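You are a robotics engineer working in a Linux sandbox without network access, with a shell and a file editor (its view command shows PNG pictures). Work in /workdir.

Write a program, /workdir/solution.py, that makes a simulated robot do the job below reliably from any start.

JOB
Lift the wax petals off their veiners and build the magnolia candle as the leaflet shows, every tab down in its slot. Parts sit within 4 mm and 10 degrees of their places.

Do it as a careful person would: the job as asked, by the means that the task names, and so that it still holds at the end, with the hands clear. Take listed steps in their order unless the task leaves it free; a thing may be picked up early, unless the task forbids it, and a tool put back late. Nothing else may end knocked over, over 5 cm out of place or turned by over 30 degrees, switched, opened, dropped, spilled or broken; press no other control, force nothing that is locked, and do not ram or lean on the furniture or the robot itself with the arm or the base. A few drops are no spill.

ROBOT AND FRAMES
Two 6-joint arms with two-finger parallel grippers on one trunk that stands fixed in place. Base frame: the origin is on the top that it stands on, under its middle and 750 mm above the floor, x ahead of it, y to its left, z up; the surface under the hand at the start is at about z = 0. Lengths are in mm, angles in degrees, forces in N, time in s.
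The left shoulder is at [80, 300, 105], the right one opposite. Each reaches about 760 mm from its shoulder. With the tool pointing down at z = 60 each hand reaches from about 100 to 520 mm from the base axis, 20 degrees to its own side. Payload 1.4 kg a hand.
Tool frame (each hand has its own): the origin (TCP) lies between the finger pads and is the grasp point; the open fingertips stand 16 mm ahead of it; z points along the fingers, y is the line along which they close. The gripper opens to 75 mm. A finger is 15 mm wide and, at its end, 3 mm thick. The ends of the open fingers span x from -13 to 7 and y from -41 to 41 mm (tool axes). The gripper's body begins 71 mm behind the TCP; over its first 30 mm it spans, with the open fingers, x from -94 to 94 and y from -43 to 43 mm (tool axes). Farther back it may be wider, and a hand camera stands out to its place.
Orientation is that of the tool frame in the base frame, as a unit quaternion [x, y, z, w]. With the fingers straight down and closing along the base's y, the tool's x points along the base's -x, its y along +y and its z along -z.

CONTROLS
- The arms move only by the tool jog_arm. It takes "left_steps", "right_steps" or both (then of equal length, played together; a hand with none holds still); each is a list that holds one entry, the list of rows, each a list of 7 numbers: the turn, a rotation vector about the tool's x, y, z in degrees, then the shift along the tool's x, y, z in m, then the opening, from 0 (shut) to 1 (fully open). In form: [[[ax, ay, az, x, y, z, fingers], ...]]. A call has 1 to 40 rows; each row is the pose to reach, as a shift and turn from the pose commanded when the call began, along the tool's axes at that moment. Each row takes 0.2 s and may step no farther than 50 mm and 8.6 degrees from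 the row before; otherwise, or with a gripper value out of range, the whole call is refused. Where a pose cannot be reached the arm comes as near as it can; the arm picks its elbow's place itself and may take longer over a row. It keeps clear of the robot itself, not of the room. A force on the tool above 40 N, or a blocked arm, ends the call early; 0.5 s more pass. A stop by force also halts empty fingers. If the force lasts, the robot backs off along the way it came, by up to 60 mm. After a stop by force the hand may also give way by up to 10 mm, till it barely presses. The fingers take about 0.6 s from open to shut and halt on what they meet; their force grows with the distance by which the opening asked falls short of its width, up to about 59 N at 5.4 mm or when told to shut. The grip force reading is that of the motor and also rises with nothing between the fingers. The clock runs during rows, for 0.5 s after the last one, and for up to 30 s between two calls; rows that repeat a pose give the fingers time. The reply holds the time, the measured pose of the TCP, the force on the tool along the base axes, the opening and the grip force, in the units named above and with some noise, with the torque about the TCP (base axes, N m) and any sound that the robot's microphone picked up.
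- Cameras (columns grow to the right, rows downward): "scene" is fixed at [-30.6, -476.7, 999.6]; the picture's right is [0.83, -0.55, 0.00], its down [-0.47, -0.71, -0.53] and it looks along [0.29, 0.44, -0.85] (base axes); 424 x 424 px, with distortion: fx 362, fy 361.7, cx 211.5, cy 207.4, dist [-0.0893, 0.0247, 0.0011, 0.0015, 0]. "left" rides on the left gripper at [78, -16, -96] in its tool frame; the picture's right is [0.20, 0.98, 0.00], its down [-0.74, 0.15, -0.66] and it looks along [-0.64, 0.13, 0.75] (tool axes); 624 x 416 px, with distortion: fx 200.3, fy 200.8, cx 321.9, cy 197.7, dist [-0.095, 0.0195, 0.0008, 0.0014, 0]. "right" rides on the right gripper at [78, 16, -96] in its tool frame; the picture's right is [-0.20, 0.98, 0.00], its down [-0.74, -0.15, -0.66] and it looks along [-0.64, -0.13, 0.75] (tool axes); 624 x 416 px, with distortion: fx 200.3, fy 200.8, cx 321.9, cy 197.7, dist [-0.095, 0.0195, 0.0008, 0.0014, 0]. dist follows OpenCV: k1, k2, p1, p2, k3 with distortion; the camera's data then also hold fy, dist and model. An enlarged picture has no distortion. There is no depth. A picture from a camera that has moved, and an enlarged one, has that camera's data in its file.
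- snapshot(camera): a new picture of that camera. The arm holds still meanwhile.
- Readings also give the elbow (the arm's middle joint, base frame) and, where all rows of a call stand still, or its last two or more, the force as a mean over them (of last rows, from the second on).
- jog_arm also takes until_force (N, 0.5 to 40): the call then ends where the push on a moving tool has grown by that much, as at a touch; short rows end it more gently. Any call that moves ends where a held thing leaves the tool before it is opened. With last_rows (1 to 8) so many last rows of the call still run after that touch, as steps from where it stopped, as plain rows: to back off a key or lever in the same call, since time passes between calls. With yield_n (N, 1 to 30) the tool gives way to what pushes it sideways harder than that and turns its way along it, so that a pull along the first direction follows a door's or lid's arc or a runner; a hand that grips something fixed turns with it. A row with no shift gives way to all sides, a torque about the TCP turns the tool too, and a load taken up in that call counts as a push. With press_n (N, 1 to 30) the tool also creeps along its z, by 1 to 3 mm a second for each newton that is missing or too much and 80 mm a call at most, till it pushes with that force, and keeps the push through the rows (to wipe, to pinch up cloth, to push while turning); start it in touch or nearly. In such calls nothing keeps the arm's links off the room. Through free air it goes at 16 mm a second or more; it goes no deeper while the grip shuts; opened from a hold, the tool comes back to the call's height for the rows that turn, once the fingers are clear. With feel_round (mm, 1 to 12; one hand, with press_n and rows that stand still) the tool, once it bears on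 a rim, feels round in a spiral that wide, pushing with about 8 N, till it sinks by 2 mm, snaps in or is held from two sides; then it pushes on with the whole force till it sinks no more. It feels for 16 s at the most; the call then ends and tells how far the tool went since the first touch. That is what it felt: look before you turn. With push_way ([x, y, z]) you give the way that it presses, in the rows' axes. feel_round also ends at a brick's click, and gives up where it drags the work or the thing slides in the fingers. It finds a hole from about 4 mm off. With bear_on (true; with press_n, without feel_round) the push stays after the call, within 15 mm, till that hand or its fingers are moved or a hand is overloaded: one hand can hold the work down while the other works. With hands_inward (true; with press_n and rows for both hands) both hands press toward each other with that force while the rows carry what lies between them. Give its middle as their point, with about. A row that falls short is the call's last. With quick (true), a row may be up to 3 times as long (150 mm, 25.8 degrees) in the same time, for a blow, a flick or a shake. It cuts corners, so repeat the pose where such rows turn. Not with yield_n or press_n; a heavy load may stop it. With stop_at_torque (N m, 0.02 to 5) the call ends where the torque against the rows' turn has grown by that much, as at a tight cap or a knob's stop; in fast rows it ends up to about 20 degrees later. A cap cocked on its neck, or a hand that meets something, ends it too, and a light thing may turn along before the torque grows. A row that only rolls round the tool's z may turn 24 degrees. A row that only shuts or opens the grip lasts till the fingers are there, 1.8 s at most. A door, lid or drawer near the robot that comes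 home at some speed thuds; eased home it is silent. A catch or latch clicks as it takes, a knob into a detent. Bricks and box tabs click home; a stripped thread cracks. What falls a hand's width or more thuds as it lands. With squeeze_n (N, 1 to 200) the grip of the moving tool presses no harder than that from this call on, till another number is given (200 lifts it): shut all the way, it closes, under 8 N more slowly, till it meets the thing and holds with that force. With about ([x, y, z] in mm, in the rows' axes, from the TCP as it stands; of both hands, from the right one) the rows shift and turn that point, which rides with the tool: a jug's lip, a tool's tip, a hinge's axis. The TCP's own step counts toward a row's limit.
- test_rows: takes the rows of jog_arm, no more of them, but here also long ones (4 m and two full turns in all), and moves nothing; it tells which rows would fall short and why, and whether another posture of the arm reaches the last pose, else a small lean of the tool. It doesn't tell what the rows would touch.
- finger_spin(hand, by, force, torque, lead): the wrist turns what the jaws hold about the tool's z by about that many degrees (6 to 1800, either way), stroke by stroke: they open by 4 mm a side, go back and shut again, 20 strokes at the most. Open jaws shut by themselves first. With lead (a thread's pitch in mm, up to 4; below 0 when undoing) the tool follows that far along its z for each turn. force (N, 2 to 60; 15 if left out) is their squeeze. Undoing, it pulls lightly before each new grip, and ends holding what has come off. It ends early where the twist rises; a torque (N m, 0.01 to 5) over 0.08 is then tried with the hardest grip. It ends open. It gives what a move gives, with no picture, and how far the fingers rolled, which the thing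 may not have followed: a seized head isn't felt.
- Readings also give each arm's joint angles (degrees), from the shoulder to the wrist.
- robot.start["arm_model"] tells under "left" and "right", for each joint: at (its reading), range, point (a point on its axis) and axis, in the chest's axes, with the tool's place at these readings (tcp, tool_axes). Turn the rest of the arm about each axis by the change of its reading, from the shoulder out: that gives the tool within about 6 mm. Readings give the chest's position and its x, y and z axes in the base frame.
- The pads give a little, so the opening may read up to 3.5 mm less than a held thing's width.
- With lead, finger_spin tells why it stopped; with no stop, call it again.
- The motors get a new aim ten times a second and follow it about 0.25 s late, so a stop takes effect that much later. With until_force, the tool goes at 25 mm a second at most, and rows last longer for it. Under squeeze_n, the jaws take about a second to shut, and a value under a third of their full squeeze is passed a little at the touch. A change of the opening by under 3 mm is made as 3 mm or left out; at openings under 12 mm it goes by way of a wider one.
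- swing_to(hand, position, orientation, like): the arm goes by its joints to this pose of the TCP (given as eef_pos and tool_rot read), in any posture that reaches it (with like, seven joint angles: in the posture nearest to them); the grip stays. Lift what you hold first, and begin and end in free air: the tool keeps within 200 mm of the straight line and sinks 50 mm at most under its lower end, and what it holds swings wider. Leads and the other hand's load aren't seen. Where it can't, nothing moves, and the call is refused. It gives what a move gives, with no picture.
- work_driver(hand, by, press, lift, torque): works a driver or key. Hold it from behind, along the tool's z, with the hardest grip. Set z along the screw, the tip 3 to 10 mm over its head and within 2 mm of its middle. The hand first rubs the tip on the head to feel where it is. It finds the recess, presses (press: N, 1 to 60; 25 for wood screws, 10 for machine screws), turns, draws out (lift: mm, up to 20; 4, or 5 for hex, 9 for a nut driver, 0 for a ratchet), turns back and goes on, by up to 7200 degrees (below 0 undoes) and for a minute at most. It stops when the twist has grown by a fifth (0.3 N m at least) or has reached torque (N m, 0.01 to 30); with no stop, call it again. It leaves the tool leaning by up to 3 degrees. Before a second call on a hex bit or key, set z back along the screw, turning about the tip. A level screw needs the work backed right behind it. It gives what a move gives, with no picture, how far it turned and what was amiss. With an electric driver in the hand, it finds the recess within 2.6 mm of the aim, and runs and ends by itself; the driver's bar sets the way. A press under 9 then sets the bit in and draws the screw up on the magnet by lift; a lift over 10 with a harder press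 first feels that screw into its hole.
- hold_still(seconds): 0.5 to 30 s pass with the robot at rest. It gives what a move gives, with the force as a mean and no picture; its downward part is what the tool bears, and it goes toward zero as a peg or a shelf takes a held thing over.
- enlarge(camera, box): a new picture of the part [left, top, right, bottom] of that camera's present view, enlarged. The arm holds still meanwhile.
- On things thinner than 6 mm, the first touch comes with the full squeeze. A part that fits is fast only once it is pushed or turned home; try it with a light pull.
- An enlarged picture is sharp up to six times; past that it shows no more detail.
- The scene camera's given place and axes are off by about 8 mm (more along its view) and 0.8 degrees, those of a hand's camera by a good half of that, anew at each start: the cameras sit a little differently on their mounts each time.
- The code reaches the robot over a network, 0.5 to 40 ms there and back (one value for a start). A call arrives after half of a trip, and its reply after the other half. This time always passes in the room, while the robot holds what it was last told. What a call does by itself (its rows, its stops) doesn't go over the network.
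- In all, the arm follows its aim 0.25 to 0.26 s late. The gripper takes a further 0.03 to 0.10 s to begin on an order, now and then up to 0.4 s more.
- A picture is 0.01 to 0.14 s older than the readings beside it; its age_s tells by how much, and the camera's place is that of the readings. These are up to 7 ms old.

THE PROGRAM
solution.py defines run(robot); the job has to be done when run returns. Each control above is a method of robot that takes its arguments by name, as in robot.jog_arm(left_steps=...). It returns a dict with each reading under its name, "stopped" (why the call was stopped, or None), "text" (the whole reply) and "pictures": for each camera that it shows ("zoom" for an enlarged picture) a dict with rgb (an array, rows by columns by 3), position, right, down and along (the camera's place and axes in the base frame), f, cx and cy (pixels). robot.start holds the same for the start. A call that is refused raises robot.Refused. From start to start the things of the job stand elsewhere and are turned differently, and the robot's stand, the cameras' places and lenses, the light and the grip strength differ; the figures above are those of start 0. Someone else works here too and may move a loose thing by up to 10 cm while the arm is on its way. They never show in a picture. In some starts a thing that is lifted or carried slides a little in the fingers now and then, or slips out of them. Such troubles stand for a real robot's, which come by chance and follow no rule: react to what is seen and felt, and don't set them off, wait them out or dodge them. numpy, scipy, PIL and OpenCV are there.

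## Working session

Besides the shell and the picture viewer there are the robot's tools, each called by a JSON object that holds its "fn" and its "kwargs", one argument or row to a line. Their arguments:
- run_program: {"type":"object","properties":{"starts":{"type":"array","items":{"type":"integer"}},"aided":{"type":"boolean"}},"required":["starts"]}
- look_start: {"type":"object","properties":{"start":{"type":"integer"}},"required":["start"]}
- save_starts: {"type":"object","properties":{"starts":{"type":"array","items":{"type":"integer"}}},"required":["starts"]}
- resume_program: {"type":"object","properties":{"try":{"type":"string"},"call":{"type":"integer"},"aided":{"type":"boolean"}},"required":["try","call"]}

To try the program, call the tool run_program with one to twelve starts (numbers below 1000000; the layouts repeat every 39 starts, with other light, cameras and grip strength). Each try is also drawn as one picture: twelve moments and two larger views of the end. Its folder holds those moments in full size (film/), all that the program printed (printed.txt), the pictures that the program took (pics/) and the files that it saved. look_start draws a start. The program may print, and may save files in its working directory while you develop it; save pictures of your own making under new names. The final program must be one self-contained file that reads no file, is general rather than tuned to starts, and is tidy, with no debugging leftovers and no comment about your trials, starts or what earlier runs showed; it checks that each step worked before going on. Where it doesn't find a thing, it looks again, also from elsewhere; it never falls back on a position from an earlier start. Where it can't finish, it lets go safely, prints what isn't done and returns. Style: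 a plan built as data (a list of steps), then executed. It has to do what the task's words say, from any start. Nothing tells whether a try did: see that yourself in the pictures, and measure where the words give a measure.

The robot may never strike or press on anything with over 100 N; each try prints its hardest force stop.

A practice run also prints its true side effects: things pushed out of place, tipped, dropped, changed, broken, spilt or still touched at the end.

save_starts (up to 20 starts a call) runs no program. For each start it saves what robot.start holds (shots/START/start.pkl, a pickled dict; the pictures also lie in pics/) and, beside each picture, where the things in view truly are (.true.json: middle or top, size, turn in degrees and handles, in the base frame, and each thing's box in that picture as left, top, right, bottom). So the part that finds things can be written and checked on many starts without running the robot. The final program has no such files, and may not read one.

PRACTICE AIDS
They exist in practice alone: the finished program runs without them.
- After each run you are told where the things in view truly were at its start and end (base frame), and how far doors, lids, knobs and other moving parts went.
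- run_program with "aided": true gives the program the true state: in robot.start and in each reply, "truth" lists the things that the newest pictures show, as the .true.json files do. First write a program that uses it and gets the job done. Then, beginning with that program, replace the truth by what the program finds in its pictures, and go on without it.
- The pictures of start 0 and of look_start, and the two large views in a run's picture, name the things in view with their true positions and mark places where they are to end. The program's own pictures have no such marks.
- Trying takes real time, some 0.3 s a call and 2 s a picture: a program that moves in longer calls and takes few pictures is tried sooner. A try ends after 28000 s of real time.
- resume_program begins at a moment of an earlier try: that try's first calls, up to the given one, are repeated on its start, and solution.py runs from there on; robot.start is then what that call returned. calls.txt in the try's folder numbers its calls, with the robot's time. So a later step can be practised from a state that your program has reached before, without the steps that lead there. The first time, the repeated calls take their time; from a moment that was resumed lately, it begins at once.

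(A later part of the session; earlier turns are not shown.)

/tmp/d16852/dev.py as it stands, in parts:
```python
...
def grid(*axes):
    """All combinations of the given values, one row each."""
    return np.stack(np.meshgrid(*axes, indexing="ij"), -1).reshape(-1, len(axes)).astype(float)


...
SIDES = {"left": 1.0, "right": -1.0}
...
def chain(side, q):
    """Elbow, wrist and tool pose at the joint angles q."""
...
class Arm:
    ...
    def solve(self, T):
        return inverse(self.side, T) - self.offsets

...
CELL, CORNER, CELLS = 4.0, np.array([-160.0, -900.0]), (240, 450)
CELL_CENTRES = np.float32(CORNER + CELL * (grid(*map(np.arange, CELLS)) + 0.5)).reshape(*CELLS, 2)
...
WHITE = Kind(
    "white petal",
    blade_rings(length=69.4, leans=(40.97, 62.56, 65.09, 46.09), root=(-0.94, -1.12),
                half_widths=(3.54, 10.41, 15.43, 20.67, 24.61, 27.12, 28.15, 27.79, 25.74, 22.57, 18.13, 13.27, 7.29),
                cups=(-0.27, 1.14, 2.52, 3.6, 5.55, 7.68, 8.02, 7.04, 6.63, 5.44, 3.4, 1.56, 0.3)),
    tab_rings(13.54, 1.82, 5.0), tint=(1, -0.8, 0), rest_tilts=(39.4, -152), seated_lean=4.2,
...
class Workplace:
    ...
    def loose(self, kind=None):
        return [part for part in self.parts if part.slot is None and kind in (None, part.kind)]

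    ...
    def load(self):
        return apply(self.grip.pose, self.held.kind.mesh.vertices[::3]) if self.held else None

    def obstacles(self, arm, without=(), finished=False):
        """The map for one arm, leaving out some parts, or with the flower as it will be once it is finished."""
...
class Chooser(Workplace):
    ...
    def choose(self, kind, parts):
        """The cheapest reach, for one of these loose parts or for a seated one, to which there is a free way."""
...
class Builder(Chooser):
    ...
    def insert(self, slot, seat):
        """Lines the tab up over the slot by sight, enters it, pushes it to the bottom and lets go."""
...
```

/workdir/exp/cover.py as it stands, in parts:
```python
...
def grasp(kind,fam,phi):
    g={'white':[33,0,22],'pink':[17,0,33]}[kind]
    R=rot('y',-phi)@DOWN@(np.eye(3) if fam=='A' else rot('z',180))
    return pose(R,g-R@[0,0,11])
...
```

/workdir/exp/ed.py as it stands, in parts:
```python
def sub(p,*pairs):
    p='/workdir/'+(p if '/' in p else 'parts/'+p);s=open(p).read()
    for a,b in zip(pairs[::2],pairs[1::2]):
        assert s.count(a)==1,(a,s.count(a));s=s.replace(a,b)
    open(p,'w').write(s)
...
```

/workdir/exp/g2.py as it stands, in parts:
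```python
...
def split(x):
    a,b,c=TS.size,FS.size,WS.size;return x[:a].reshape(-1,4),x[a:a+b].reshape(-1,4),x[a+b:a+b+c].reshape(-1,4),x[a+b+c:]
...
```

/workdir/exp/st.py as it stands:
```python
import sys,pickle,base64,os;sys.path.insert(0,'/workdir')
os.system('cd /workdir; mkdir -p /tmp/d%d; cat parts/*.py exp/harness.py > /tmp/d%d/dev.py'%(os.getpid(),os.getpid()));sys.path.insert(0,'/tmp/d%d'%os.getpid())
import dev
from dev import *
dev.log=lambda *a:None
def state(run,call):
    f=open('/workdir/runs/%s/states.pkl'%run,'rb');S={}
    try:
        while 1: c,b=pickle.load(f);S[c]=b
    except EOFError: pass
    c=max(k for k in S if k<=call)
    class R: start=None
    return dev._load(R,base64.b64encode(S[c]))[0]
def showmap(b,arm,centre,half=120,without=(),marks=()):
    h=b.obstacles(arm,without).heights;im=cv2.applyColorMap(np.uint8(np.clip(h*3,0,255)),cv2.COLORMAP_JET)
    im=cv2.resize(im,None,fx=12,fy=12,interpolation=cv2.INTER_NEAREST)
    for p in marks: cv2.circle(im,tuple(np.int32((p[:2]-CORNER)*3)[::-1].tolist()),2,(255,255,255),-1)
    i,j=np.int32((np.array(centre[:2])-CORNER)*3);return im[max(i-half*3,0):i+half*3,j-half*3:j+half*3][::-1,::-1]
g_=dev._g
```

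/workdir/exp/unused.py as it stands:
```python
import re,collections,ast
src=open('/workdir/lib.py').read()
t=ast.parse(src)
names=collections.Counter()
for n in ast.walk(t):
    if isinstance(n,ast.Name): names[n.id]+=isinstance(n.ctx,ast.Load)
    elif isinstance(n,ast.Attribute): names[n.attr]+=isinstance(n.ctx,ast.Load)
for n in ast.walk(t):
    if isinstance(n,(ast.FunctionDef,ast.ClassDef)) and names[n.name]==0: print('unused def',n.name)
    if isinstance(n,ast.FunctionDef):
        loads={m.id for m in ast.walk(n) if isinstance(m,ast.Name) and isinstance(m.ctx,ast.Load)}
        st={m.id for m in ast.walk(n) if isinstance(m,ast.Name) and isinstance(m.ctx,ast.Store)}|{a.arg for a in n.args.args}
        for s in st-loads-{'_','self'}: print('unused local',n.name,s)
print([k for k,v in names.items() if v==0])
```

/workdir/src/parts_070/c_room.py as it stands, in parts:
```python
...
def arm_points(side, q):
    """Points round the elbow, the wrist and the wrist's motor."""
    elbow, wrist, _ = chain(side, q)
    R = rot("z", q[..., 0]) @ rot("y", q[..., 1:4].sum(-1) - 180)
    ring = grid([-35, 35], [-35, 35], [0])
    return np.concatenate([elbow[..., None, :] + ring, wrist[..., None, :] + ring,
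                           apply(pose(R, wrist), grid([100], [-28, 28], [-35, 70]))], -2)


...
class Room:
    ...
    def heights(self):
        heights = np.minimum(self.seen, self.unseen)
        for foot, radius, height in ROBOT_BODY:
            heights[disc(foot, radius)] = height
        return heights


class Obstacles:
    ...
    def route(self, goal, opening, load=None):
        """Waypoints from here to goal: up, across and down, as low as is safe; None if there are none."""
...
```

View /workdir/v/s.png

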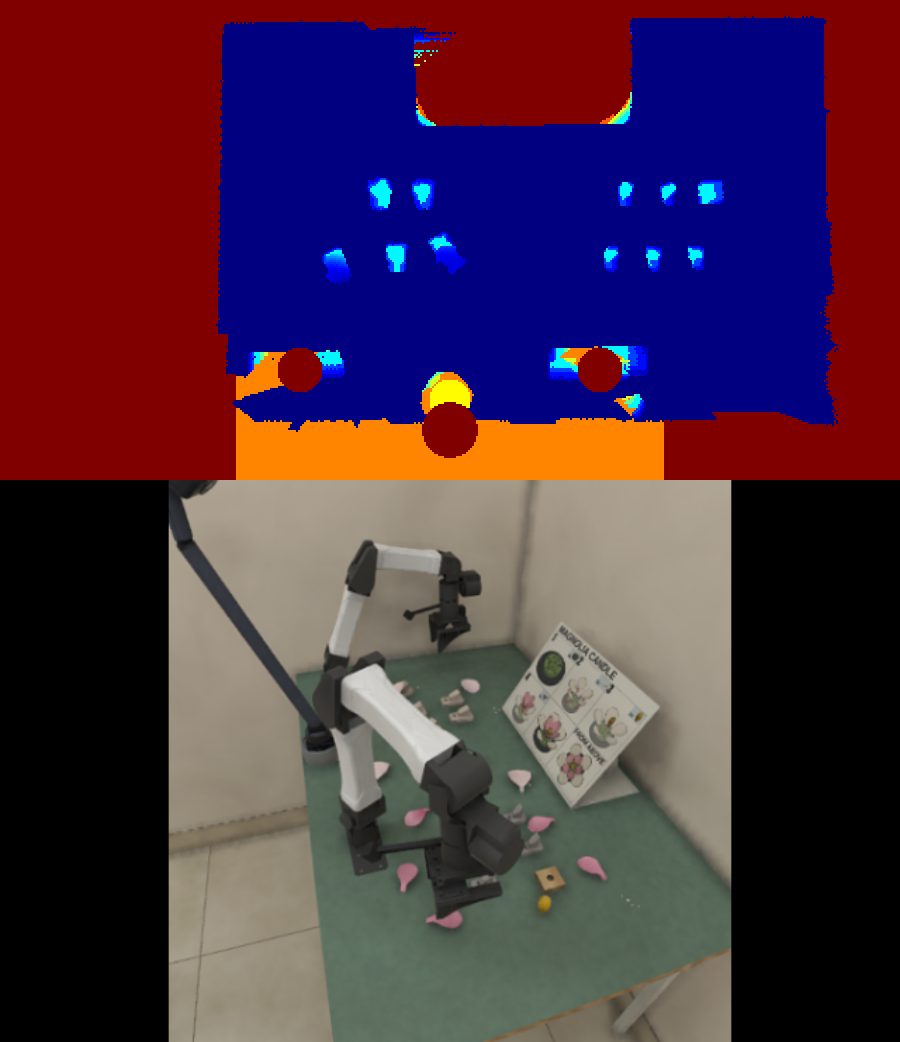

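```bash
cd /workdir && cat > exp/q32.py <<'E'
import sys;sys.path.insert(0,'/workdir/exp')
from st import *
import builtins,glob;P=builtins.print
b=state('070_start124',378);L=[a for a in b.arms if a.name=='left'][0]
P(L.offsets)
for q in ([-32.96,-36.59,122.2,72.98,26.83,-87],[-33.26,-42.64,124.3,70.06,26.26,-89.13],[-33.26,-48.12,153.1,46.74,26.26,-89.13]):
    P(chain(1,np.array(q)+L.offsets)[0])
out=[]
for d in sorted(glob.glob('runs/06[5-9]_*/states.pkl')+glob.glob('runs/070_*/states.pkl')):
    run=d.split('/')[1]
    try:b=state(run,9999)
    except Exception as e: continue
    free=b.room.seen==0;i0,i1=[int((x-CORNER[0])/CELL) for x in (200,450)]
    lo=np.median([CELL_CENTRES[i,:,1][free[i]].min() for i in range(i0,i1) if free[i].any()]);hi=np.median([CELL_CENTRES[i,:,1][free[i]].max() for i in range(i0,i1) if free[i].any()])
    out.append('%s:%d..%d'%(run[9:],lo,hi))
P(' '.join(out))
E
python3 exp/q32.py; grep -l "blocked" runs/0[56]*/log.txt runs/07*/log.txt runs/0[56]*/printed.txt | head -20; grep -h "blocked" runs/0[4-7]*/printed.txt | cut -c1-160 | sort | uniq -c | head
```

```text
[ 1.64  0.7  -0.39 -0.72 -0.78  1.71]
[-55.14 370.06 318.87]
[-73.23 382.02 301.37]
[-88.51 391.43 283.62]
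55:-458..742 56:-558..642 57:-670..526 58:-662..554 59:-646..562 60:-450..746 61:-594..606 62:-706..502 63:-658..554 103:-602..602 65:-360..846 66:-358..854 67:-750..446 78:-554..650 79:-550..646 80:-454..754 81:-654..546 82:-510..694 83:-754..450 84:-550..646 94:-460..738 34:-570..638 37:-754..466 107:-558..658 108:-366..846 109:-458..754 110:-504..706 111:-454..750 112:-558..638 113:-754..450 114:-750..450 115:-742..466 116:-660..554 118:-558..650 117:-562..650 119:-458..750 120:-654..564 121:-514..694 122:-754..450 123:-550..654 124:-758..458 125:-754..450 126:-458..746 127:-354..850 128:-670..538 129:-606..598
runs/050_start64/log.txt
runs/056_start64/log.txt
runs/060_start64/log.txt
runs/062_start64/log.txt
runs/070_start124/log.txt
runs/050_start64/printed.txt
runs/060_start64/printed.txt
      1 back off: the right arm stopped short: stopped in row 2 (right hand): the arm was blocked (arm near the robot's body); the commanded pose is now the measured on
      7 seat pink petal 2 of 5: the right arm stopped short: stopped in row 2 (right hand): the arm was blocked (arm near the robot's body); the commanded pose is now t
      4 seat pink petal 5 of 5: the right arm stopped short: stopped in row 2 (right hand): the arm was blocked (arm near the robot's body); the commanded pose is now t
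      1 seat white petal 5 of 5: the left arm stopped short: stopped in row 14 (left hand): the arm was blocked (forearm on something outside); the commanded pose is no
      1 take the hands clear: the right arm stopped short: stopped in row 2 (right hand): the arm was blocked (arm near the robot's body); the commanded pose is now the
```

```bash
cd /workdir && cat > exp/q33.py <<'E'
import sys;sys.path.insert(0,'/workdir/exp')
from st import *
import builtins,glob;P=builtins.print
for d in sorted(glob.glob('runs/069_*/shots.pkl')+glob.glob('runs/070_*/shots.pkl')):
    f=open(d,'rb');ys=[]
    try:
        while 1:
            s=pickle.load(f);e=chain(SIDES[s['arm']],s['q']+s['offsets'])[0]
            if e[0]<60 and abs(e[1])>355: ys.append('%d:%d'%(s['call'],e[1]))
    except EOFError: pass
    P(d.split('/')[1],' '.join(ys))
E
python3 exp/q33.py; python3 - <<'E'
import cv2,numpy as np,glob
ims=[cv2.resize(cv2.imread(sorted(glob.glob('/workdir/runs/%s/film/*'%r))[0]),(600,400)) for r in ('070_start127','069_start108','070_start126','070_start122')]
cv2.imwrite('/workdir/v/s.png',np.vstack([np.hstack(ims[:2]),np.hstack(ims[2:])]))
E
```

```text
069_start107 17:385 28:377 54:-371 99:-364 100:-364
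069_start108 19:382 21:382 117:377 118:377
069_start109 28:365 417:360 419:358 427:366
069_start110 24:357 32:356 133:-368 689:-369 830:371 832:369 840:372
069_start111 19:363 21:363 34:375 50:-379 482:363 489:360
069_start112 21:367 23:367 28:370 52:-367
069_start113 56:361
069_start114 31:-356 311:-387 313:-383 318:-386 379:-356
069_start115 21:-379 130:-356
069_start116 25:-372 27:-372 32:-377 106:366
069_start117 21:357 23:357 26:362 41:357
069_start118 17:380 27:375 36:358 53:-371 164:365 166:362 170:367 650:-376 662:-378
070_start117 21:357 23:357 26:362 41:357 101:-360
070_start119 17:377
070_start120 30:-355
070_start121 27:358 29:358
070_start122 21:-381 57:356
070_start123 21:370 23:369 40:364 427:-394 429:-393 437:-402
070_start124 21:-376 40:-366 254:368 261:364 371:362
070_start125 63:383 65:383 476:-389 478:-385 483:-389
070_start126 17:381 30:356 32:356 41:382 107:395 108:395
070_start127 28:370 30:370 350:365 352:360 357:370
070_start128 22:-378 24:-379 29:-364 31:-362 33:-362 243:372 245:369 249:372 365:-362 367:-361 374:-367
070_start129 21:-370 23:-370 55:379 57:379 177:378 469:362
```

View /workdir/v/s.png

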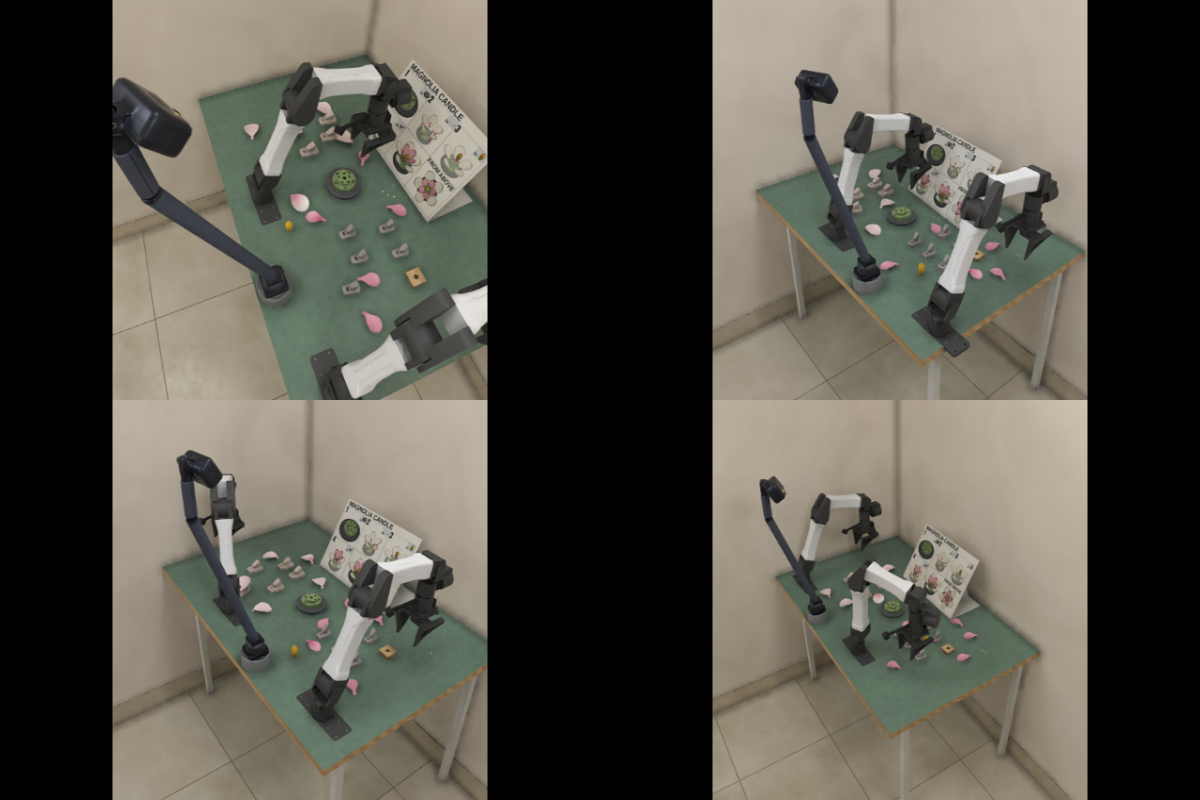

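```bash
cd /workdir && python3 - <<'E'
import sys;sys.path.insert(0,'/workdir/exp')
from ed import *
sub('c_room.py','''    ring = grid([-35, 35], [-35, 35], [0])
    return np.concatenate([elbow[..., None, :] + ring, wrist[..., None, :] + ring,
''','''    ring = grid([-1, 1], [-1, 1], [0])
    return np.concatenate([elbow[..., None, :] + 60 * ring, wrist[..., None, :] + 35 * ring,
''')
sub('c_room.py','''        heights = np.minimum(self.seen, self.unseen)
        for foot''','''        heights = np.minimum(self.seen, self.unseen)
        # No wall stands nearer than the table's edge, which leaves the elbows more room behind the shoulders.
        x, y = np.moveaxis(CELL_CENTRES, -1, 0)
        behind = (x < 100) & (abs(y) < 456) & minimum_filter1d((self.seen == 0).sum(0) > 25, 9)
        heights[behind] = np.minimum(heights[behind], 95)
        for foot''')
E
cat > exp/q34.py <<'E'
import sys,time;sys.path.insert(0,'/workdir/exp')
from st import *
import builtins,glob;P=builtins.print
for run in ['070_start124','070_start125','070_start127','070_start126','070_start123','069_start114','070_start129']:
    b=state(run,150)
    t=time.time();h=b.room.heights();t=time.time()-t
    ys=CELL_CENTRES[10,:,1][h[10]<200];P(run,ys.min(),ys.max(),'%.4f'%t)
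b=state('070_start124',367);b.reachable=lambda arm,tools,op: b.obstacles(arm).route(arm.solve(tools[0]),op) is not None
r=b.choose(WHITE,b.loose(WHITE));P(r.arm.name,g_(r.grasp.pose),r.cost)
E
python3 exp/q34.py
```

```text
070_start124 -454.0 446.0 0.0007
070_start125 -454.0 438.0 0.0006
070_start127 -426.0 454.0 0.0006
070_start126 -450.0 454.0 0.0005
070_start123 -454.0 454.0 0.0005
069_start114 -454.0 438.0 0.0005
070_start129 -454.0 454.0 0.0005
left A phi 24 side 0 at [35.23  0.   21.23] 2.6141977501817997
```

```bash
cd /workdir && sed -i 's/minimum_filter1d((self.seen == 0).sum(0) > 25, 9)/minimum_filter1d((self.seen == 0).sum(0) > 25, 17)/' parts/c_room.py && python3 exp/q34.py && ./build.sh final && python3 exp/unused.py; awk 'length>120' solution.py | head; wc -l solution.py; cp -r parts src/parts_071
```

```text
070_start124 -454.0 430.0 0.0007
070_start125 -454.0 426.0 0.0006
070_start127 -426.0 454.0 0.0006
070_start126 -434.0 454.0 0.0006
070_start123 -454.0 454.0 0.0005
069_start114 -454.0 426.0 0.0005
070_start129 -454.0 454.0 0.0005
left A phi 24 side 0 at [35.23  0.   21.23] 2.6141977501817997
unused def run
unused def __post_init__
['_']
2315 solution.py
```

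{"fn": "run_program", "kwargs": {
  "starts": [130,131,132,133,134,135,136,137,138,139,140,141],
  "aided": false
}}

```text
start 130: the program ran to its end; ended at 1369 s after 793 calls; force stops 0; side effects: none; picture: runs/071_start130/film.png
truly, at the start (base frame, mm): large white petal middle [169.0, 394.0, 2.0], turned -95.0 degrees; large white petal middle [93.0, 150.0, 2.0], turned -51.0 degrees; large white petal middle [185.0, 191.0, 2.0], turned -77.0 degrees; large white petal middle [431.0, 537.0, 2.0], turned 88.0 degrees; large white petal middle [475.0, 444.0, 2.0], turned -89.0 degrees; small pink petal middle [165.0, -15.0, 2.0], turned -137.0 degrees; small pink petal middle [270.0, 25.0, 2.0], turned -111.0 degrees; small pink petal middle [313.0, -178.0, 10.0], turned -163.0 degrees; small pink petal middle [536.0, -205.0, 2.0], turned 153.0 degrees; small pink petal middle [147.0, -195.0, 2.0], turned 28.0 degrees; yellow candle heart middle [450.0, 143.0, 26.0], turned -150.0 degrees; large casting veiner middle [399.0, 345.0, 19.0], turned 0.0 degrees; peg block middle [395.0, -225.0, 8.0], turned -90.0 degrees; large casting veiner middle [274.0, 315.0, 19.0], turned 0.0 degrees; large casting veiner middle [399.0, 430.0, 19.0], turned 0.0 degrees; flower base middle [335.0, 145.0, 18.0], turned -90.0 degrees
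truly, at the end (base frame, mm): large white petal middle [274.0, 145.0, 39.0], turned 180.0 degrees; large white petal middle [385.0, 109.0, 39.0], turned -36.0 degrees; large white petal middle [385.0, 181.0, 39.0], turned 36.0 degrees; large white petal middle [316.0, 86.0, 39.0], turned -108.0 degrees; large white petal middle [316.0, 203.0, 39.0], turned 108.0 degrees; small pink petal middle [346.0, 111.0, 52.0], turned -72.0 degrees; small pink petal middle [306.0, 166.0, 52.0], turned 144.0 degrees; small pink petal middle [306.0, 124.0, 52.0], turned -144.0 degrees; small pink petal middle [371.0, 145.0, 52.0], turned 0.0 degrees; small pink petal middle [346.0, 179.0, 52.0], turned 72.0 degrees; yellow candle heart middle [335.0, 145.0, 50.0], turned -146.0 degrees; large casting veiner middle [274.0, 400.0, 19.0], turned 0.0 degrees; large casting veiner middle [274.0, 315.0, 19.0], turned 0.0 degrees; small casting veiner middle [266.0, -195.0, 22.0], turned 1.0 degrees; large casting veiner middle [399.0, 430.0, 19.0], turned 0.0 degrees; peg block middle [395.0, -225.0, 8.0], turned -90.0 degrees
seat pink petal 3 of 5: the left arm stopped short: stopped in row 9 (left hand): the held thing left the tool; the commanded pose is now the measured one
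seat pink petal 3 of 5: the right arm stopped short: stopped in row 7 (right hand): the held thing left the tool; the commanded pose is now the measured one
The magnolia candle is built.

start 131: the program ran to its end; ended at 1246 s after 745 calls; force stops 0; side effects: none; picture: runs/071_start131/film.png
truly, at the start (base frame, mm): large white petal middle [459.0, 169.0, 2.0], turned -68.0 degrees; large white petal middle [186.0, 198.0, 2.0], turned -12.0 degrees; large white petal middle [101.0, 466.0, 8.0], turned -41.0 degrees; large white petal middle [561.0, 446.0, 2.0], turned 174.0 degrees; large white petal middle [385.0, 420.0, 27.0], turned 9.0 degrees; small pink petal middle [192.0, 125.0, 2.0], turned 133.0 degrees; small pink petal middle [320.0, -304.0, 2.0], turned -26.0 degrees; small pink petal middle [417.0, -336.0, 2.0], turned 27.0 degrees; small pink petal middle [394.0, 273.0, 2.0], turned 21.0 degrees; small pink petal middle [467.0, 95.0, 2.0], turned 8.0 degrees; yellow candle heart middle [202.0, -164.0, 26.0], turned -53.0 degrees; large casting veiner middle [399.0, 345.0, 19.0], turned 0.0 degrees; peg block middle [395.0, -225.0, 8.0], turned -90.0 degrees; large casting veiner middle [274.0, 315.0, 19.0], turned 0.0 degrees; large casting veiner middle [376.0, 419.0, 19.0], turned 9.0 degrees; small casting veiner middle [392.0, -140.0, 22.0], turned 0.0 degrees
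truly, at the end (base frame, mm): large white petal middle [316.0, 87.0, 39.0], turned -108.0 degrees; large white petal middle [385.0, 181.0, 39.0], turned 36.0 degrees; large white petal middle [273.0, 145.0, 39.0], turned 180.0 degrees; large white petal middle [316.0, 203.0, 39.0], turned 108.0 degrees; large white petal middle [385.0, 109.0, 39.0], turned -36.0 degrees; small pink petal middle [306.0, 124.0, 52.0], turned -144.0 degrees; small pink petal middle [346.0, 179.0, 52.0], turned 72.0 degrees; small pink petal middle [346.0, 111.0, 52.0], turned -72.0 degrees; small pink petal middle [306.0, 166.0, 52.0], turned 144.0 degrees; small pink petal middle [371.0, 145.0, 52.0], turned 0.0 degrees; yellow candle heart middle [335.0, 145.0, 50.0], turned -16.0 degrees; large casting veiner middle [274.0, 400.0, 19.0], turned 0.0 degrees; large casting veiner middle [274.0, 315.0, 19.0], turned 0.0 degrees; small casting veiner middle [267.0, -195.0, 22.0], turned 0.0 degrees; large casting veiner middle [375.0, 419.0, 19.0], turned 9.0 degrees; peg block middle [395.0, -225.0, 8.0], turned -90.0 degrees
seat pink petal 3 of 5: the left arm stopped short: stopped in row 9 (left hand): the held thing left the tool; the commanded pose is now the measured one
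seat pink petal 3 of 5: the pink petal isn't where it was
The magnolia candle is built.

start 132: the program ran to its end; ended at 1436 s after 810 calls; force stops 0; side effects: none; picture: runs/071_start132/film.png
truly, at the start (base frame, mm): large white petal middle [290.0, 157.0, 27.0], turned -3.0 degrees; large white petal middle [301.0, 300.0, 27.0], turned 2.0 degrees; large white petal middle [420.0, 485.0, 2.0], turned 10.0 degrees; large white petal middle [182.0, 251.0, 2.0], turned 100.0 degrees; large white petal middle [204.0, 68.0, 2.0], turned -73.0 degrees; small pink petal middle [333.0, -78.0, 2.0], turned -159.0 degrees; small pink petal middle [194.0, -140.0, 2.0], turned -8.0 degrees; small pink petal middle [516.0, -370.0, 2.0], turned -20.0 degrees; small pink petal middle [453.0, -143.0, 2.0], turned 158.0 degrees; small pink petal middle [189.0, -368.0, 2.0], turned 167.0 degrees; yellow candle heart middle [485.0, -33.0, 26.0], turned 171.0 degrees; large casting veiner middle [399.0, 330.0, 19.0], turned 0.0 degrees; large casting veiner middle [399.0, 245.0, 19.0], turned 0.0 degrees; peg block middle [395.0, -325.0, 8.0], turned -90.0 degrees; small casting veiner middle [392.0, -240.0, 22.0], turned 0.0 degrees; large casting veiner middle [291.0, 300.0, 19.0], turned 2.0 degrees
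truly, at the end (base frame, mm): large white petal middle [385.0, 81.0, 39.0], turned 36.0 degrees; large white petal middle [316.0, -13.0, 39.0], turned -108.0 degrees; large white petal middle [273.0, 45.0, 39.0], turned -180.0 degrees; large white petal middle [316.0, 103.0, 39.0], turned 108.0 degrees; large white petal middle [385.0, 9.0, 39.0], turned -36.0 degrees; small pink petal middle [306.0, 66.0, 52.0], turned 144.0 degrees; small pink petal middle [306.0, 24.0, 52.0], turned -144.0 degrees; small pink petal middle [346.0, 79.0, 52.0], turned 72.0 degrees; small pink petal middle [347.0, 11.0, 52.0], turned -72.0 degrees; small pink petal middle [371.0, 45.0, 52.0], turned 0.0 degrees; yellow candle heart middle [335.0, 45.0, 50.0], turned -150.0 degrees; large casting veiner middle [274.0, 385.0, 19.0], turned 0.0 degrees; small casting veiner middle [267.0, -295.0, 22.0], turned 0.0 degrees; large casting veiner middle [292.0, 300.0, 19.0], turned 2.0 degrees; peg block middle [395.0, -325.0, 8.0], turned -90.0 degrees; small casting veiner middle [167.0, -176.0, 22.0], turned 40.0 degrees
seat pink petal 3 of 5: something is in the right hand's way
seat pink petal 3 of 5: the pink petal isn't where it was
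seat pink petal 5 of 5: the pink petal isn't where it was
The magnolia candle is built.

start 133: the program ran to its end; ended at 1324 s after 772 calls; force stops 0; side effects: none; picture: runs/071_start133/film.png
truly, at the start (base frame, mm): large white petal middle [258.0, 320.0, 7.0], turned -77.0 degrees; large white petal middle [195.0, 181.0, 2.0], turned 94.0 degrees; large white petal middle [428.0, 363.0, 15.0], turned -144.0 degrees; large white petal middle [441.0, 268.0, 2.0], turned 51.0 degrees; small pink petal middle [509.0, -115.0, 2.0], turned -118.0 degrees; small pink petal middle [207.0, 33.0, 2.0], turned -171.0 degrees; small pink petal middle [322.0, -286.0, 2.0], turned -84.0 degrees; small pink petal middle [332.0, 28.0, 2.0], turned -153.0 degrees; small pink petal middle [461.0, 182.0, 2.0], turned 31.0 degrees; yellow candle heart middle [427.0, 28.0, 26.0], turned -57.0 degrees; large casting veiner middle [399.0, 345.0, 19.0], turned 0.0 degrees; peg block middle [395.0, -225.0, 8.0], turned -90.0 degrees; large casting veiner middle [294.0, 315.0, 19.0], turned 0.0 degrees; large casting veiner middle [399.0, 430.0, 19.0], turned 0.0 degrees; small casting veiner middle [392.0, -140.0, 22.0], turned 0.0 degrees; large casting veiner middle [274.0, 400.0, 19.0], turned 0.0 degrees
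truly, at the end (base frame, mm): large white petal middle [385.0, 181.0, 39.0], turned 36.0 degrees; large white petal middle [316.0, 86.0, 39.0], turned -108.0 degrees; large white petal middle [316.0, 204.0, 39.0], turned 108.0 degrees; large white petal middle [274.0, 145.0, 39.0], turned -180.0 degrees; large white petal middle [385.0, 109.0, 39.0], turned -36.0 degrees; small pink petal middle [346.0, 111.0, 52.0], turned -72.0 degrees; small pink petal middle [306.0, 124.0, 52.0], turned -144.0 degrees; small pink petal middle [371.0, 145.0, 52.0], turned 0.0 degrees; small pink petal middle [346.0, 179.0, 52.0], turned 72.0 degrees; small pink petal middle [306.0, 166.0, 52.0], turned 144.0 degrees; yellow candle heart middle [335.0, 145.0, 50.0], turned -60.0 degrees; large casting veiner middle [151.0, 473.0, 19.0], turned 23.0 degrees; large casting veiner middle [274.0, 400.0, 19.0], turned 0.0 degrees; small casting veiner middle [267.0, -195.0, 22.0], turned 0.0 degrees; large casting veiner middle [294.0, 315.0, 19.0], turned 0.0 degrees; peg block middle [395.0, -225.0, 8.0], turned -90.0 degrees
move any pink petal out of the flower's way: the pink petal isn't where it was
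seat white petal 5 of 5: the left arm stopped short: stopped in row 8 (left hand): the held thing left the tool; the commanded pose is now the measured one
The magnolia candle is built.

start 134: the program ran to its end; ended at 1176 s after 709 calls; force stops 0; side effects: none; picture: runs/071_start134/film.png
truly, at the start (base frame, mm): large white petal middle [191.0, 13.0, 2.0], turned -31.0 degrees; large white petal middle [165.0, 370.0, 2.0], turned 175.0 degrees; large white petal middle [172.0, 143.0, 2.0], turned -103.0 degrees; large white petal middle [169.0, 265.0, 2.0], turned -93.0 degrees; large white petal middle [493.0, 324.0, 2.0], turned 146.0 degrees; small pink petal middle [535.0, -203.0, 2.0], turned 5.0 degrees; small pink petal middle [342.0, -88.0, 2.0], turned -155.0 degrees; small pink petal middle [124.0, -42.0, 2.0], turned 19.0 degrees; small pink petal middle [256.0, -387.0, 2.0], turned 152.0 degrees; small pink petal middle [560.0, -289.0, 2.0], turned -145.0 degrees; yellow candle heart middle [184.0, -81.0, 26.0], turned 14.0 degrees; large casting veiner middle [399.0, 330.0, 19.0], turned 0.0 degrees; large casting veiner middle [399.0, 245.0, 19.0], turned 0.0 degrees; peg block middle [395.0, -325.0, 8.0], turned -90.0 degrees; small casting veiner middle [392.0, -240.0, 22.0], turned 0.0 degrees; large casting veiner middle [274.0, 300.0, 19.0], turned 0.0 degrees
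truly, at the end (base frame, mm): large white petal middle [385.0, 9.0, 39.0], turned -36.0 degrees; large white petal middle [316.0, 103.0, 39.0], turned 108.0 degrees; large white petal middle [316.0, -13.0, 39.0], turned -108.0 degrees; large white petal middle [385.0, 81.0, 39.0], turned 36.0 degrees; large white petal middle [273.0, 45.0, 39.0], turned 180.0 degrees; small pink petal middle [347.0, 11.0, 52.0], turned -72.0 degrees; small pink petal middle [371.0, 45.0, 52.0], turned 0.0 degrees; small pink petal middle [306.0, 24.0, 52.0], turned -144.0 degrees; small pink petal middle [346.0, 79.0, 52.0], turned 72.0 degrees; small pink petal middle [306.0, 66.0, 52.0], turned 144.0 degrees; yellow candle heart middle [335.0, 45.0, 50.0], turned 52.0 degrees; large casting veiner middle [274.0, 385.0, 19.0], turned 0.0 degrees; small casting veiner middle [267.0, -295.0, 22.0], turned 0.0 degrees; large casting veiner middle [274.0, 300.0, 19.0], turned 0.0 degrees; small casting veiner middle [267.0, -210.0, 22.0], turned 0.0 degrees; large casting veiner middle [274.0, 215.0, 19.0], turned 0.0 degrees
seat white petal 1 of 5: the left arm stopped short: stopped in row 9 (left hand): the held thing left the tool; the commanded pose is now the measured one
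seat pink petal 3 of 5: the left arm stopped short: stopped in row 7 (left hand): the held thing left the tool; the commanded pose is now the measured one
The magnolia candle is built.

start 135: the program ran to its end; ended at 1482 s after 832 calls; force stops 0; side effects: none; picture: runs/071_start135/film.png
truly, at the start (base frame, mm): large white petal middle [193.0, 42.0, 2.0], turned -111.0 degrees; large white petal middle [187.0, 211.0, 11.0], turned -62.0 degrees; large white petal middle [305.0, 379.0, 2.0], turned 80.0 degrees; large white petal middle [481.0, 186.0, 2.0], turned -179.0 degrees; large white petal middle [582.0, 232.0, 2.0], turned -69.0 degrees; small pink petal middle [365.0, -191.0, 2.0], turned -156.0 degrees; small pink petal middle [496.0, -296.0, 2.0], turned -33.0 degrees; small pink petal middle [209.0, -332.0, 2.0], turned -12.0 degrees; small pink petal middle [175.0, -48.0, 2.0], turned 170.0 degrees; small pink petal middle [453.0, -220.0, 2.0], turned -104.0 degrees; yellow candle heart middle [241.0, -175.0, 26.0], turned 82.0 degrees; small casting veiner middle [392.0, -255.0, 22.0], turned 0.0 degrees; small casting veiner middle [392.0, -340.0, 22.0], turned 0.0 degrees; large casting veiner middle [399.0, 230.0, 19.0], turned 0.0 degrees; large casting veiner middle [274.0, 285.0, 19.0], turned 0.0 degrees; small casting veiner middle [267.0, -310.0, 22.0], turned 0.0 degrees
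truly, at the end (base frame, mm): large white petal middle [385.0, -91.0, 39.0], turned -36.0 degrees; large white petal middle [273.0, -55.0, 39.0], turned -180.0 degrees; large white petal middle [316.0, -113.0, 39.0], turned -108.0 degrees; large white petal middle [316.0, 4.0, 39.0], turned 108.0 degrees; large white petal middle [385.0, -19.0, 39.0], turned 36.0 degrees; small pink petal middle [306.0, -34.0, 52.0], turned 144.0 degrees; small pink petal middle [346.0, -21.0, 52.0], turned 72.0 degrees; small pink petal middle [347.0, -89.0, 52.0], turned -72.0 degrees; small pink petal middle [371.0, -55.0, 52.0], turned 0.0 degrees; small pink petal middle [306.0, -76.0, 52.0], turned -144.0 degrees; yellow candle heart middle [335.0, -55.0, 50.0], turned 178.0 degrees; small casting veiner middle [267.0, -395.0, 22.0], turned 0.0 degrees; small casting veiner middle [268.0, -310.0, 22.0], turned 0.0 degrees; large casting veiner middle [274.0, 285.0, 19.0], turned 0.0 degrees; small casting veiner middle [267.0, -225.0, 22.0], turned 0.0 degrees; peg block middle [395.0, -425.0, 8.0], turned -90.0 degrees
seat white petal 4 of 5: the white petal isn't where it was
seat white petal 5 of 5: something is in the left hand's way
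seat pink petal 2 of 5: the flower can't be made out
The magnolia candle is built.

start 136: the program ran to its end; ended at 1187 s after 694 calls; force stops 0; side effects: none; picture: runs/071_start136/film.png
truly, at the start (base frame, mm): large white petal middle [314.0, 53.0, 2.0], turned 10.0 degrees; large white petal middle [423.0, 62.0, 2.0], turned 165.0 degrees; large white petal middle [187.0, 118.0, 2.0], turned -38.0 degrees; large white petal middle [553.0, 216.0, 2.0], turned -48.0 degrees; large white petal middle [440.0, 314.0, 2.0], turned -151.0 degrees; small pink petal middle [337.0, -251.0, 9.0], turned -5.0 degrees; small pink petal middle [487.0, -453.0, 2.0], turned -169.0 degrees; small pink petal middle [120.0, -111.0, 2.0], turned 51.0 degrees; small pink petal middle [224.0, 57.0, 2.0], turned 87.0 degrees; yellow candle heart middle [439.0, -157.0, 26.0], turned -111.0 degrees; small casting veiner middle [392.0, -255.0, 22.0], turned 0.0 degrees; small casting veiner middle [392.0, -340.0, 22.0], turned 0.0 degrees; large casting veiner middle [399.0, 230.0, 19.0], turned 0.0 degrees; large casting veiner middle [274.0, 285.0, 19.0], turned 0.0 degrees; small casting veiner middle [267.0, -310.0, 22.0], turned 0.0 degrees; peg block middle [395.0, -425.0, 8.0], turned -90.0 degrees
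truly, at the end (base frame, mm): large white petal middle [385.0, -91.0, 39.0], turned -36.0 degrees; large white petal middle [385.0, -19.0, 39.0], turned 36.0 degrees; large white petal middle [273.0, -55.0, 39.0], turned -180.0 degrees; large white petal middle [316.0, -113.0, 39.0], turned -108.0 degrees; large white petal middle [316.0, 3.0, 39.0], turned 108.0 degrees; small pink petal middle [346.0, -21.0, 52.0], turned 72.0 degrees; small pink petal middle [306.0, -34.0, 52.0], turned 144.0 degrees; small pink petal middle [306.0, -76.0, 52.0], turned -144.0 degrees; small pink petal middle [346.0, -89.0, 52.0], turned -72.0 degrees; small pink petal middle [371.0, -55.0, 52.0], turned 0.0 degrees; yellow candle heart middle [335.0, -55.0, 50.0], turned -94.0 degrees; small casting veiner middle [267.0, -395.0, 22.0], turned 0.0 degrees; small casting veiner middle [267.0, -310.0, 22.0], turned 0.0 degrees; large casting veiner middle [274.0, 285.0, 19.0], turned 0.0 degrees; small casting veiner middle [267.0, -225.0, 22.0], turned 0.0 degrees; peg block middle [395.0, -425.0, 8.0], turned -90.0 degrees
The magnolia candle is built.

start 137: the program ran to its end; ended at 1362 s after 757 calls; force stops 0; side effects: none; picture: runs/071_start137/film.png
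truly, at the start (base frame, mm): large white petal middle [470.0, -8.0, 2.0], turned 112.0 degrees; large white petal middle [149.0, 95.0, 2.0], turned -114.0 degrees; large white petal middle [286.0, 283.0, 27.0], turned 3.0 degrees; large white petal middle [352.0, 414.0, 2.0], turned 38.0 degrees; large white petal middle [389.0, 291.0, 11.0], turned -163.0 degrees; small pink petal middle [218.0, -158.0, 2.0], turned -128.0 degrees; small pink petal middle [166.0, -381.0, 2.0], turned -148.0 degrees; small pink petal middle [457.0, -291.0, 2.0], turned 144.0 degrees; small pink petal middle [491.0, -413.0, 2.0], turned 31.0 degrees; small pink petal middle [150.0, -247.0, 2.0], turned -96.0 degrees; yellow candle heart middle [463.0, -144.0, 26.0], turned -17.0 degrees; large casting veiner middle [388.0, 264.0, 19.0], turned -27.0 degrees; large casting veiner middle [276.0, 282.0, 19.0], turned 3.0 degrees; small casting veiner middle [267.0, -395.0, 22.0], turned 0.0 degrees; large casting veiner middle [399.0, 145.0, 19.0], turned 0.0 degrees; large casting veiner middle [274.0, 200.0, 19.0], turned 0.0 degrees
truly, at the end (base frame, mm): large white petal middle [385.0, -19.0, 39.0], turned 36.0 degrees; large white petal middle [385.0, -91.0, 39.0], turned -36.0 degrees; large white petal middle [316.0, -114.0, 39.0], turned -108.0 degrees; large white petal middle [273.0, -55.0, 39.0], turned -180.0 degrees; large white petal middle [316.0, 4.0, 39.0], turned 108.0 degrees; small pink petal middle [371.0, -55.0, 52.0], turned 0.0 degrees; small pink petal middle [306.0, -76.0, 52.0], turned -144.0 degrees; small pink petal middle [306.0, -34.0, 52.0], turned 144.0 degrees; small pink petal middle [346.0, -89.0, 52.0], turned -72.0 degrees; small pink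 petal middle [346.0, -21.0, 52.0], turned 72.0 degrees; yellow candle heart middle [335.0, -55.0, 50.0], turned -158.0 degrees; small casting veiner middle [267.0, -395.0, 22.0], turned 0.0 degrees; small casting veiner middle [267.0, -310.0, 22.0], turned 0.0 degrees; large casting veiner middle [276.0, 282.0, 19.0], turned 2.0 degrees; small casting veiner middle [267.0, -225.0, 22.0], turned 0.0 degrees; peg block middle [395.0, -425.0, 8.0], turned -90.0 degrees
seat pink petal 1 of 5: something is in the left hand's way
seat pink petal 3 of 5: something is in the right hand's way
The magnolia candle is built.

start 138: the program ran to its end; ended at 1340 s after 788 calls; force stops 0; side effects: none; picture: runs/071_start138/film.png
truly, at the start (base frame, mm): large white petal middle [547.0, 410.0, 2.0], turned 89.0 degrees; large white petal middle [464.0, 111.0, 2.0], turned -98.0 degrees; large white petal middle [139.0, 487.0, 5.0], turned -98.0 degrees; large white petal middle [381.0, 535.0, 2.0], turned 166.0 degrees; large white petal middle [373.0, 437.0, 19.0], turned 28.0 degrees; small pink petal middle [494.0, -36.0, 2.0], turned 81.0 degrees; small pink petal middle [515.0, -274.0, 2.0], turned -148.0 degrees; small pink petal middle [307.0, -284.0, 2.0], turned -144.0 degrees; small pink petal middle [217.0, 242.0, 2.0], turned 70.0 degrees; small pink petal middle [388.0, 13.0, 2.0], turned 171.0 degrees; yellow candle heart middle [42.0, -99.0, 26.0], turned -168.0 degrees; peg block middle [395.0, -225.0, 8.0], turned -90.0 degrees; large casting veiner middle [180.0, 477.0, 19.0], turned 14.0 degrees; small casting veiner middle [392.0, -140.0, 22.0], turned 0.0 degrees; small casting veiner middle [267.0, -195.0, 22.0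], turned 0.0 degrees; small casting veiner middle [267.0, -110.0, 22.0], turned 0.0 degrees
truly, at the end (base frame, mm): large white petal middle [316.0, 87.0, 39.0], turned -108.0 degrees; large white petal middle [385.0, 181.0, 39.0], turned 36.0 degrees; large white petal middle [316.0, 203.0, 39.0], turned 108.0 degrees; large white petal middle [274.0, 145.0, 39.0], turned 180.0 degrees; large white petal middle [385.0, 109.0, 39.0], turned -36.0 degrees; small pink petal middle [347.0, 111.0, 52.0], turned -72.0 degrees; small pink petal middle [346.0, 179.0, 52.0], turned 72.0 degrees; small pink petal middle [371.0, 145.0, 52.0], turned 0.0 degrees; small pink petal middle [306.0, 166.0, 52.0], turned 144.0 degrees; small pink petal middle [306.0, 124.0, 52.0], turned -144.0 degrees; yellow candle heart middle [335.0, 145.0, 50.0], turned 73.0 degrees; large casting veiner middle [180.0, 477.0, 19.0], turned 14.0 degrees; large casting veiner middle [274.0, 400.0, 19.0], turned 0.0 degrees; large casting veiner middle [274.0, 315.0, 19.0], turned 0.0 degrees; small casting veiner middle [267.0, -195.0, 22.0], turned 0.0 degrees; large casting veiner middle [385.0, 444.0, 19.0], turned 4.0 degrees
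move any white petal out of the flower's way: the white petal can't be made out between the fingers
move any white petal out of the flower's way: the white petal can't be made out between the fingers
move any white petal out of the flower's way: the white petal can't be made out between the fingers
seat white petal 5 of 5: something is in the left hand's way
seat pink petal 2 of 5: the pink petal isn't where it was
seat pink petal 5 of 5: the left arm stopped short: None
The magnolia candle is built.

start 139: the program ran to its end; ended at 1203 s after 696 calls; force stops 0; side effects: none; picture: runs/071_start139/film.png
truly, at the start (base frame, mm): large white petal middle [405.0, 98.0, 2.0], turned -20.0 degrees; large white petal middle [103.0, 17.0, 2.0], turned -39.0 degrees; large white petal middle [215.0, 377.0, 9.0], turned -40.0 degrees; large white petal middle [308.0, 151.0, 2.0], turned -169.0 degrees; large white petal middle [366.0, 374.0, 2.0], turned 127.0 degrees; small pink petal middle [106.0, 118.0, 2.0], turned -93.0 degrees; small pink petal middle [194.0, -82.0, 2.0], turned 34.0 degrees; small pink petal middle [158.0, -219.0, 2.0], turned -13.0 degrees; small pink petal middle [400.0, -225.0, 2.0], turned -169.0 degrees; small pink petal middle [547.0, -285.0, 2.0], turned 53.0 degrees; yellow candle heart middle [413.0, 34.0, 26.0], turned 57.0 degrees; large casting veiner middle [349.0, 280.0, 19.0], turned 0.0 degrees; small casting veiner middle [342.0, -290.0, 22.0], turned 0.0 degrees; peg block middle [345.0, -375.0, 8.0], turned -90.0 degrees; small casting veiner middle [342.0, -205.0, 22.0], turned 0.0 degrees; large casting veiner middle [349.0, 195.0, 19.0], turned 0.0 degrees
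truly, at the end (base frame, mm): large white petal middle [223.0, -5.0, 39.0], turned 180.0 degrees; large white petal middle [335.0, -41.0, 39.0], turned -36.0 degrees; large white petal middle [266.0, 53.0, 39.0], turned 108.0 degrees; large white petal middle [335.0, 31.0, 39.0], turned 36.0 degrees; large white petal middle [266.0, -63.0, 39.0], turned -108.0 degrees; small pink petal middle [256.0, 16.0, 52.0], turned 144.0 degrees; small pink petal middle [256.0, -26.0, 52.0], turned -144.0 degrees; small pink petal middle [296.0, 29.0, 52.0], turned 72.0 degrees; small pink petal middle [296.0, -39.0, 52.0], turned -72.0 degrees; small pink petal middle [321.0, -5.0, 52.0], turned 0.0 degrees; yellow candle heart middle [285.0, -5.0, 50.0], turned -2.0 degrees; large casting veiner middle [250.0, 342.0, 19.0], turned -6.0 degrees; small casting veiner middle [217.0, -345.0, 22.0], turned 0.0 degrees; large casting veiner middle [224.0, 250.0, 19.0], turned 0.0 degrees; small casting veiner middle [217.0, -260.0, 22.0], turned 0.0 degrees; peg block middle [345.0, -375.0, 8.0], turned -90.0 degrees
seat white petal 5 of 5: the white petal can't be made out between the fingers
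seat pink petal 5 of 5: the pink petal isn't where it was
seat pink petal 5 of 5: something is in the left hand's way
The magnolia candle is built.

start 140: the program ran to its end; ended at 1576 s after 868 calls; force stops 0; side effects: none; picture: runs/071_start140/film.png
truly, at the start (base frame, mm): large white petal middle [17.0, 136.0, 2.0], turned 47.0 degrees; large white petal middle [493.0, 175.0, 2.0], turned -34.0 degrees; large white petal middle [153.0, -23.0, 2.0], turned -43.0 degrees; large white petal middle [334.0, 46.0, 6.0], turned 153.0 degrees; large white petal middle [325.0, 245.0, 13.0], turned -51.0 degrees; small pink petal middle [95.0, -166.0, 2.0], turned 30.0 degrees; small pink petal middle [335.0, -211.0, 2.0], turned 61.0 degrees; small pink petal middle [152.0, -191.0, 2.0], turned 117.0 degrees; small pink petal middle [445.0, -178.0, 2.0], turned -2.0 degrees; small pink petal middle [399.0, -227.0, 2.0], turned 92.0 degrees; yellow candle heart middle [368.0, -592.0, 26.0], turned 11.0 degrees; small casting veiner middle [342.0, -305.0, 22.0], turned 0.0 degrees; large casting veiner middle [324.0, 219.0, 19.0], turned -7.0 degrees; small casting veiner middle [342.0, -390.0, 22.0], turned 0.0 degrees; large casting veiner middle [224.0, 235.0, 19.0], turned 0.0 degrees; small casting veiner middle [217.0, -275.0, 22.0], turned 0.0 degrees
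truly, at the end (base frame, mm): large white petal middle [335.0, -69.0, 39.0], turned 36.0 degrees; large white petal middle [266.0, -163.0, 39.0], turned -108.0 degrees; large white petal middle [335.0, -141.0, 39.0], turned -36.0 degrees; large white petal middle [223.0, -105.0, 39.0], turned -180.0 degrees; large white petal middle [266.0, -46.0, 39.0], turned 108.0 degrees; small pink petal middle [296.0, -139.0, 52.0], turned -72.0 degrees; small pink petal middle [256.0, -126.0, 52.0], turned -144.0 degrees; small pink petal middle [296.0, -71.0, 52.0], turned 72.0 degrees; small pink petal middle [321.0, -105.0, 52.0], turned 0.0 degrees; small pink petal middle [256.0, -84.0, 52.0], turned 144.0 degrees; yellow candle heart middle [285.0, -105.0, 50.0], turned -107.0 degrees; small casting veiner middle [217.0, -445.0, 22.0], turned 0.0 degrees; small casting veiner middle [217.0, -360.0, 22.0], turned 0.0 degrees; small casting veiner middle [217.0, -275.0, 22.0], turned 0.0 degrees; large casting veiner middle [224.0, 235.0, 19.0], turned 0.0 degrees; small casting veiner middle [342.0, -390.0, 22.0], turned 0.0 degrees
move any pink petal out of the flower's way: the pink petal isn't where it was
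seat white petal 3 of 5: something is in the left hand's way
seat white petal 5 of 5: something is in the left hand's way
The magnolia candle is built.

start 141: the program ran to its end; ended at 1160 s after 681 calls; force stops 0; side effects: none; picture: runs/071_start141/film.png
truly, at the start (base frame, mm): large white petal middle [465.0, -74.0, 2.0], turned -114.0 degrees; large white petal middle [193.0, 28.0, 2.0], turned -109.0 degrees; large white petal middle [157.0, 196.0, 2.0], turned -99.0 degrees; large white petal middle [198.0, -135.0, 2.0], turned -108.0 degrees; large white petal middle [393.0, 372.0, 2.0], turned 123.0 degrees; small pink petal middle [215.0, -40.0, 2.0], turned 91.0 degrees; small pink petal middle [453.0, -193.0, 2.0], turned 16.0 degrees; small pink petal middle [150.0, -341.0, 2.0], turned 85.0 degrees; small pink petal middle [361.0, -157.0, 2.0], turned 31.0 degrees; small pink petal middle [481.0, -279.0, 2.0], turned -102.0 degrees; yellow candle heart middle [565.0, -404.0, 26.0], turned -151.0 degrees; small casting veiner middle [392.0, -255.0, 22.0], turned 0.0 degrees; small casting veiner middle [392.0, -340.0, 22.0], turned 0.0 degrees; large casting veiner middle [399.0, 230.0, 19.0], turned 0.0 degrees; large casting veiner middle [274.0, 285.0, 19.0], turned 0.0 degrees; small casting veiner middle [267.0, -310.0, 22.0], turned 0.0 degrees
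truly, at the end (base frame, mm): large white petal middle [316.0, -113.0, 39.0], turned -108.0 degrees; large white petal middle [385.0, -91.0, 39.0], turned -36.0 degrees; large white petal middle [274.0, -55.0, 39.0], turned -180.0 degrees; large white petal middle [316.0, 3.0, 39.0], turned 108.0 degrees; large white petal middle [385.0, -19.0, 39.0], turned 36.0 degrees; small pink petal middle [371.0, -55.0, 52.0], turned 0.0 degrees; small pink petal middle [346.0, -89.0, 52.0], turned -72.0 degrees; small pink petal middle [306.0, -76.0, 52.0], turned -144.0 degrees; small pink petal middle [346.0, -21.0, 52.0], turned 72.0 degrees; small pink petal middle [306.0, -34.0, 52.0], turned 144.0 degrees; yellow candle heart middle [335.0, -55.0, 50.0], turned 45.0 degrees; small casting veiner middle [267.0, -395.0, 22.0], turned 0.0 degrees; small casting veiner middle [267.0, -310.0, 22.0], turned 0.0 degrees; large casting veiner middle [274.0, 285.0, 19.0], turned 0.0 degrees; small casting veiner middle [267.0, -225.0, 22.0], turned 0.0 degrees; peg block middle [395.0, -425.0, 8.0], turned -90.0 degrees
move any pink petal out of the flower's way: the pink petal isn't where it was
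seat heart 1 of 1: something is in the right hand's way
seat pink petal 5 of 5: the pink petal isn't where it was
The magnolia candle is built.
```

```bash
cd /workdir; cp solution.py src/final_071.py; ls runs/071_start130 runs/071_start130/pics | head -30; python3 - <<'E'
import cv2,numpy as np
ims=[]
for s in range(130,142):
    im=cv2.imread('/workdir/runs/071_start%d/film.png'%s)[600:1000,120:520].copy()
    cv2.putText(im,str(s),(5,25),0,0.8,(0,0,255),2);ims.append(im)
cv2.imwrite('/workdir/v/s.png',np.vstack([np.hstack(ims[i:i+4]) for i in (0,4,8)]))
E
```

```text
runs/071_start130:
calls.txt
film
film.png
pics
printed.txt
solution.py

runs/071_start130/pics:
000_left.json
000_left.png
000_right.json
000_right.png
000_scene.json
000_scene.png
002_left.json
002_left.png
005_right.json
005_right.png
009_left.json
009_left.png
010_zoom.json
010_zoom.png
013_zoom.json
013_zoom.png
015_zoom.json
015_zoom.png
016_left.json
016_left.png
020_zoom.json
```

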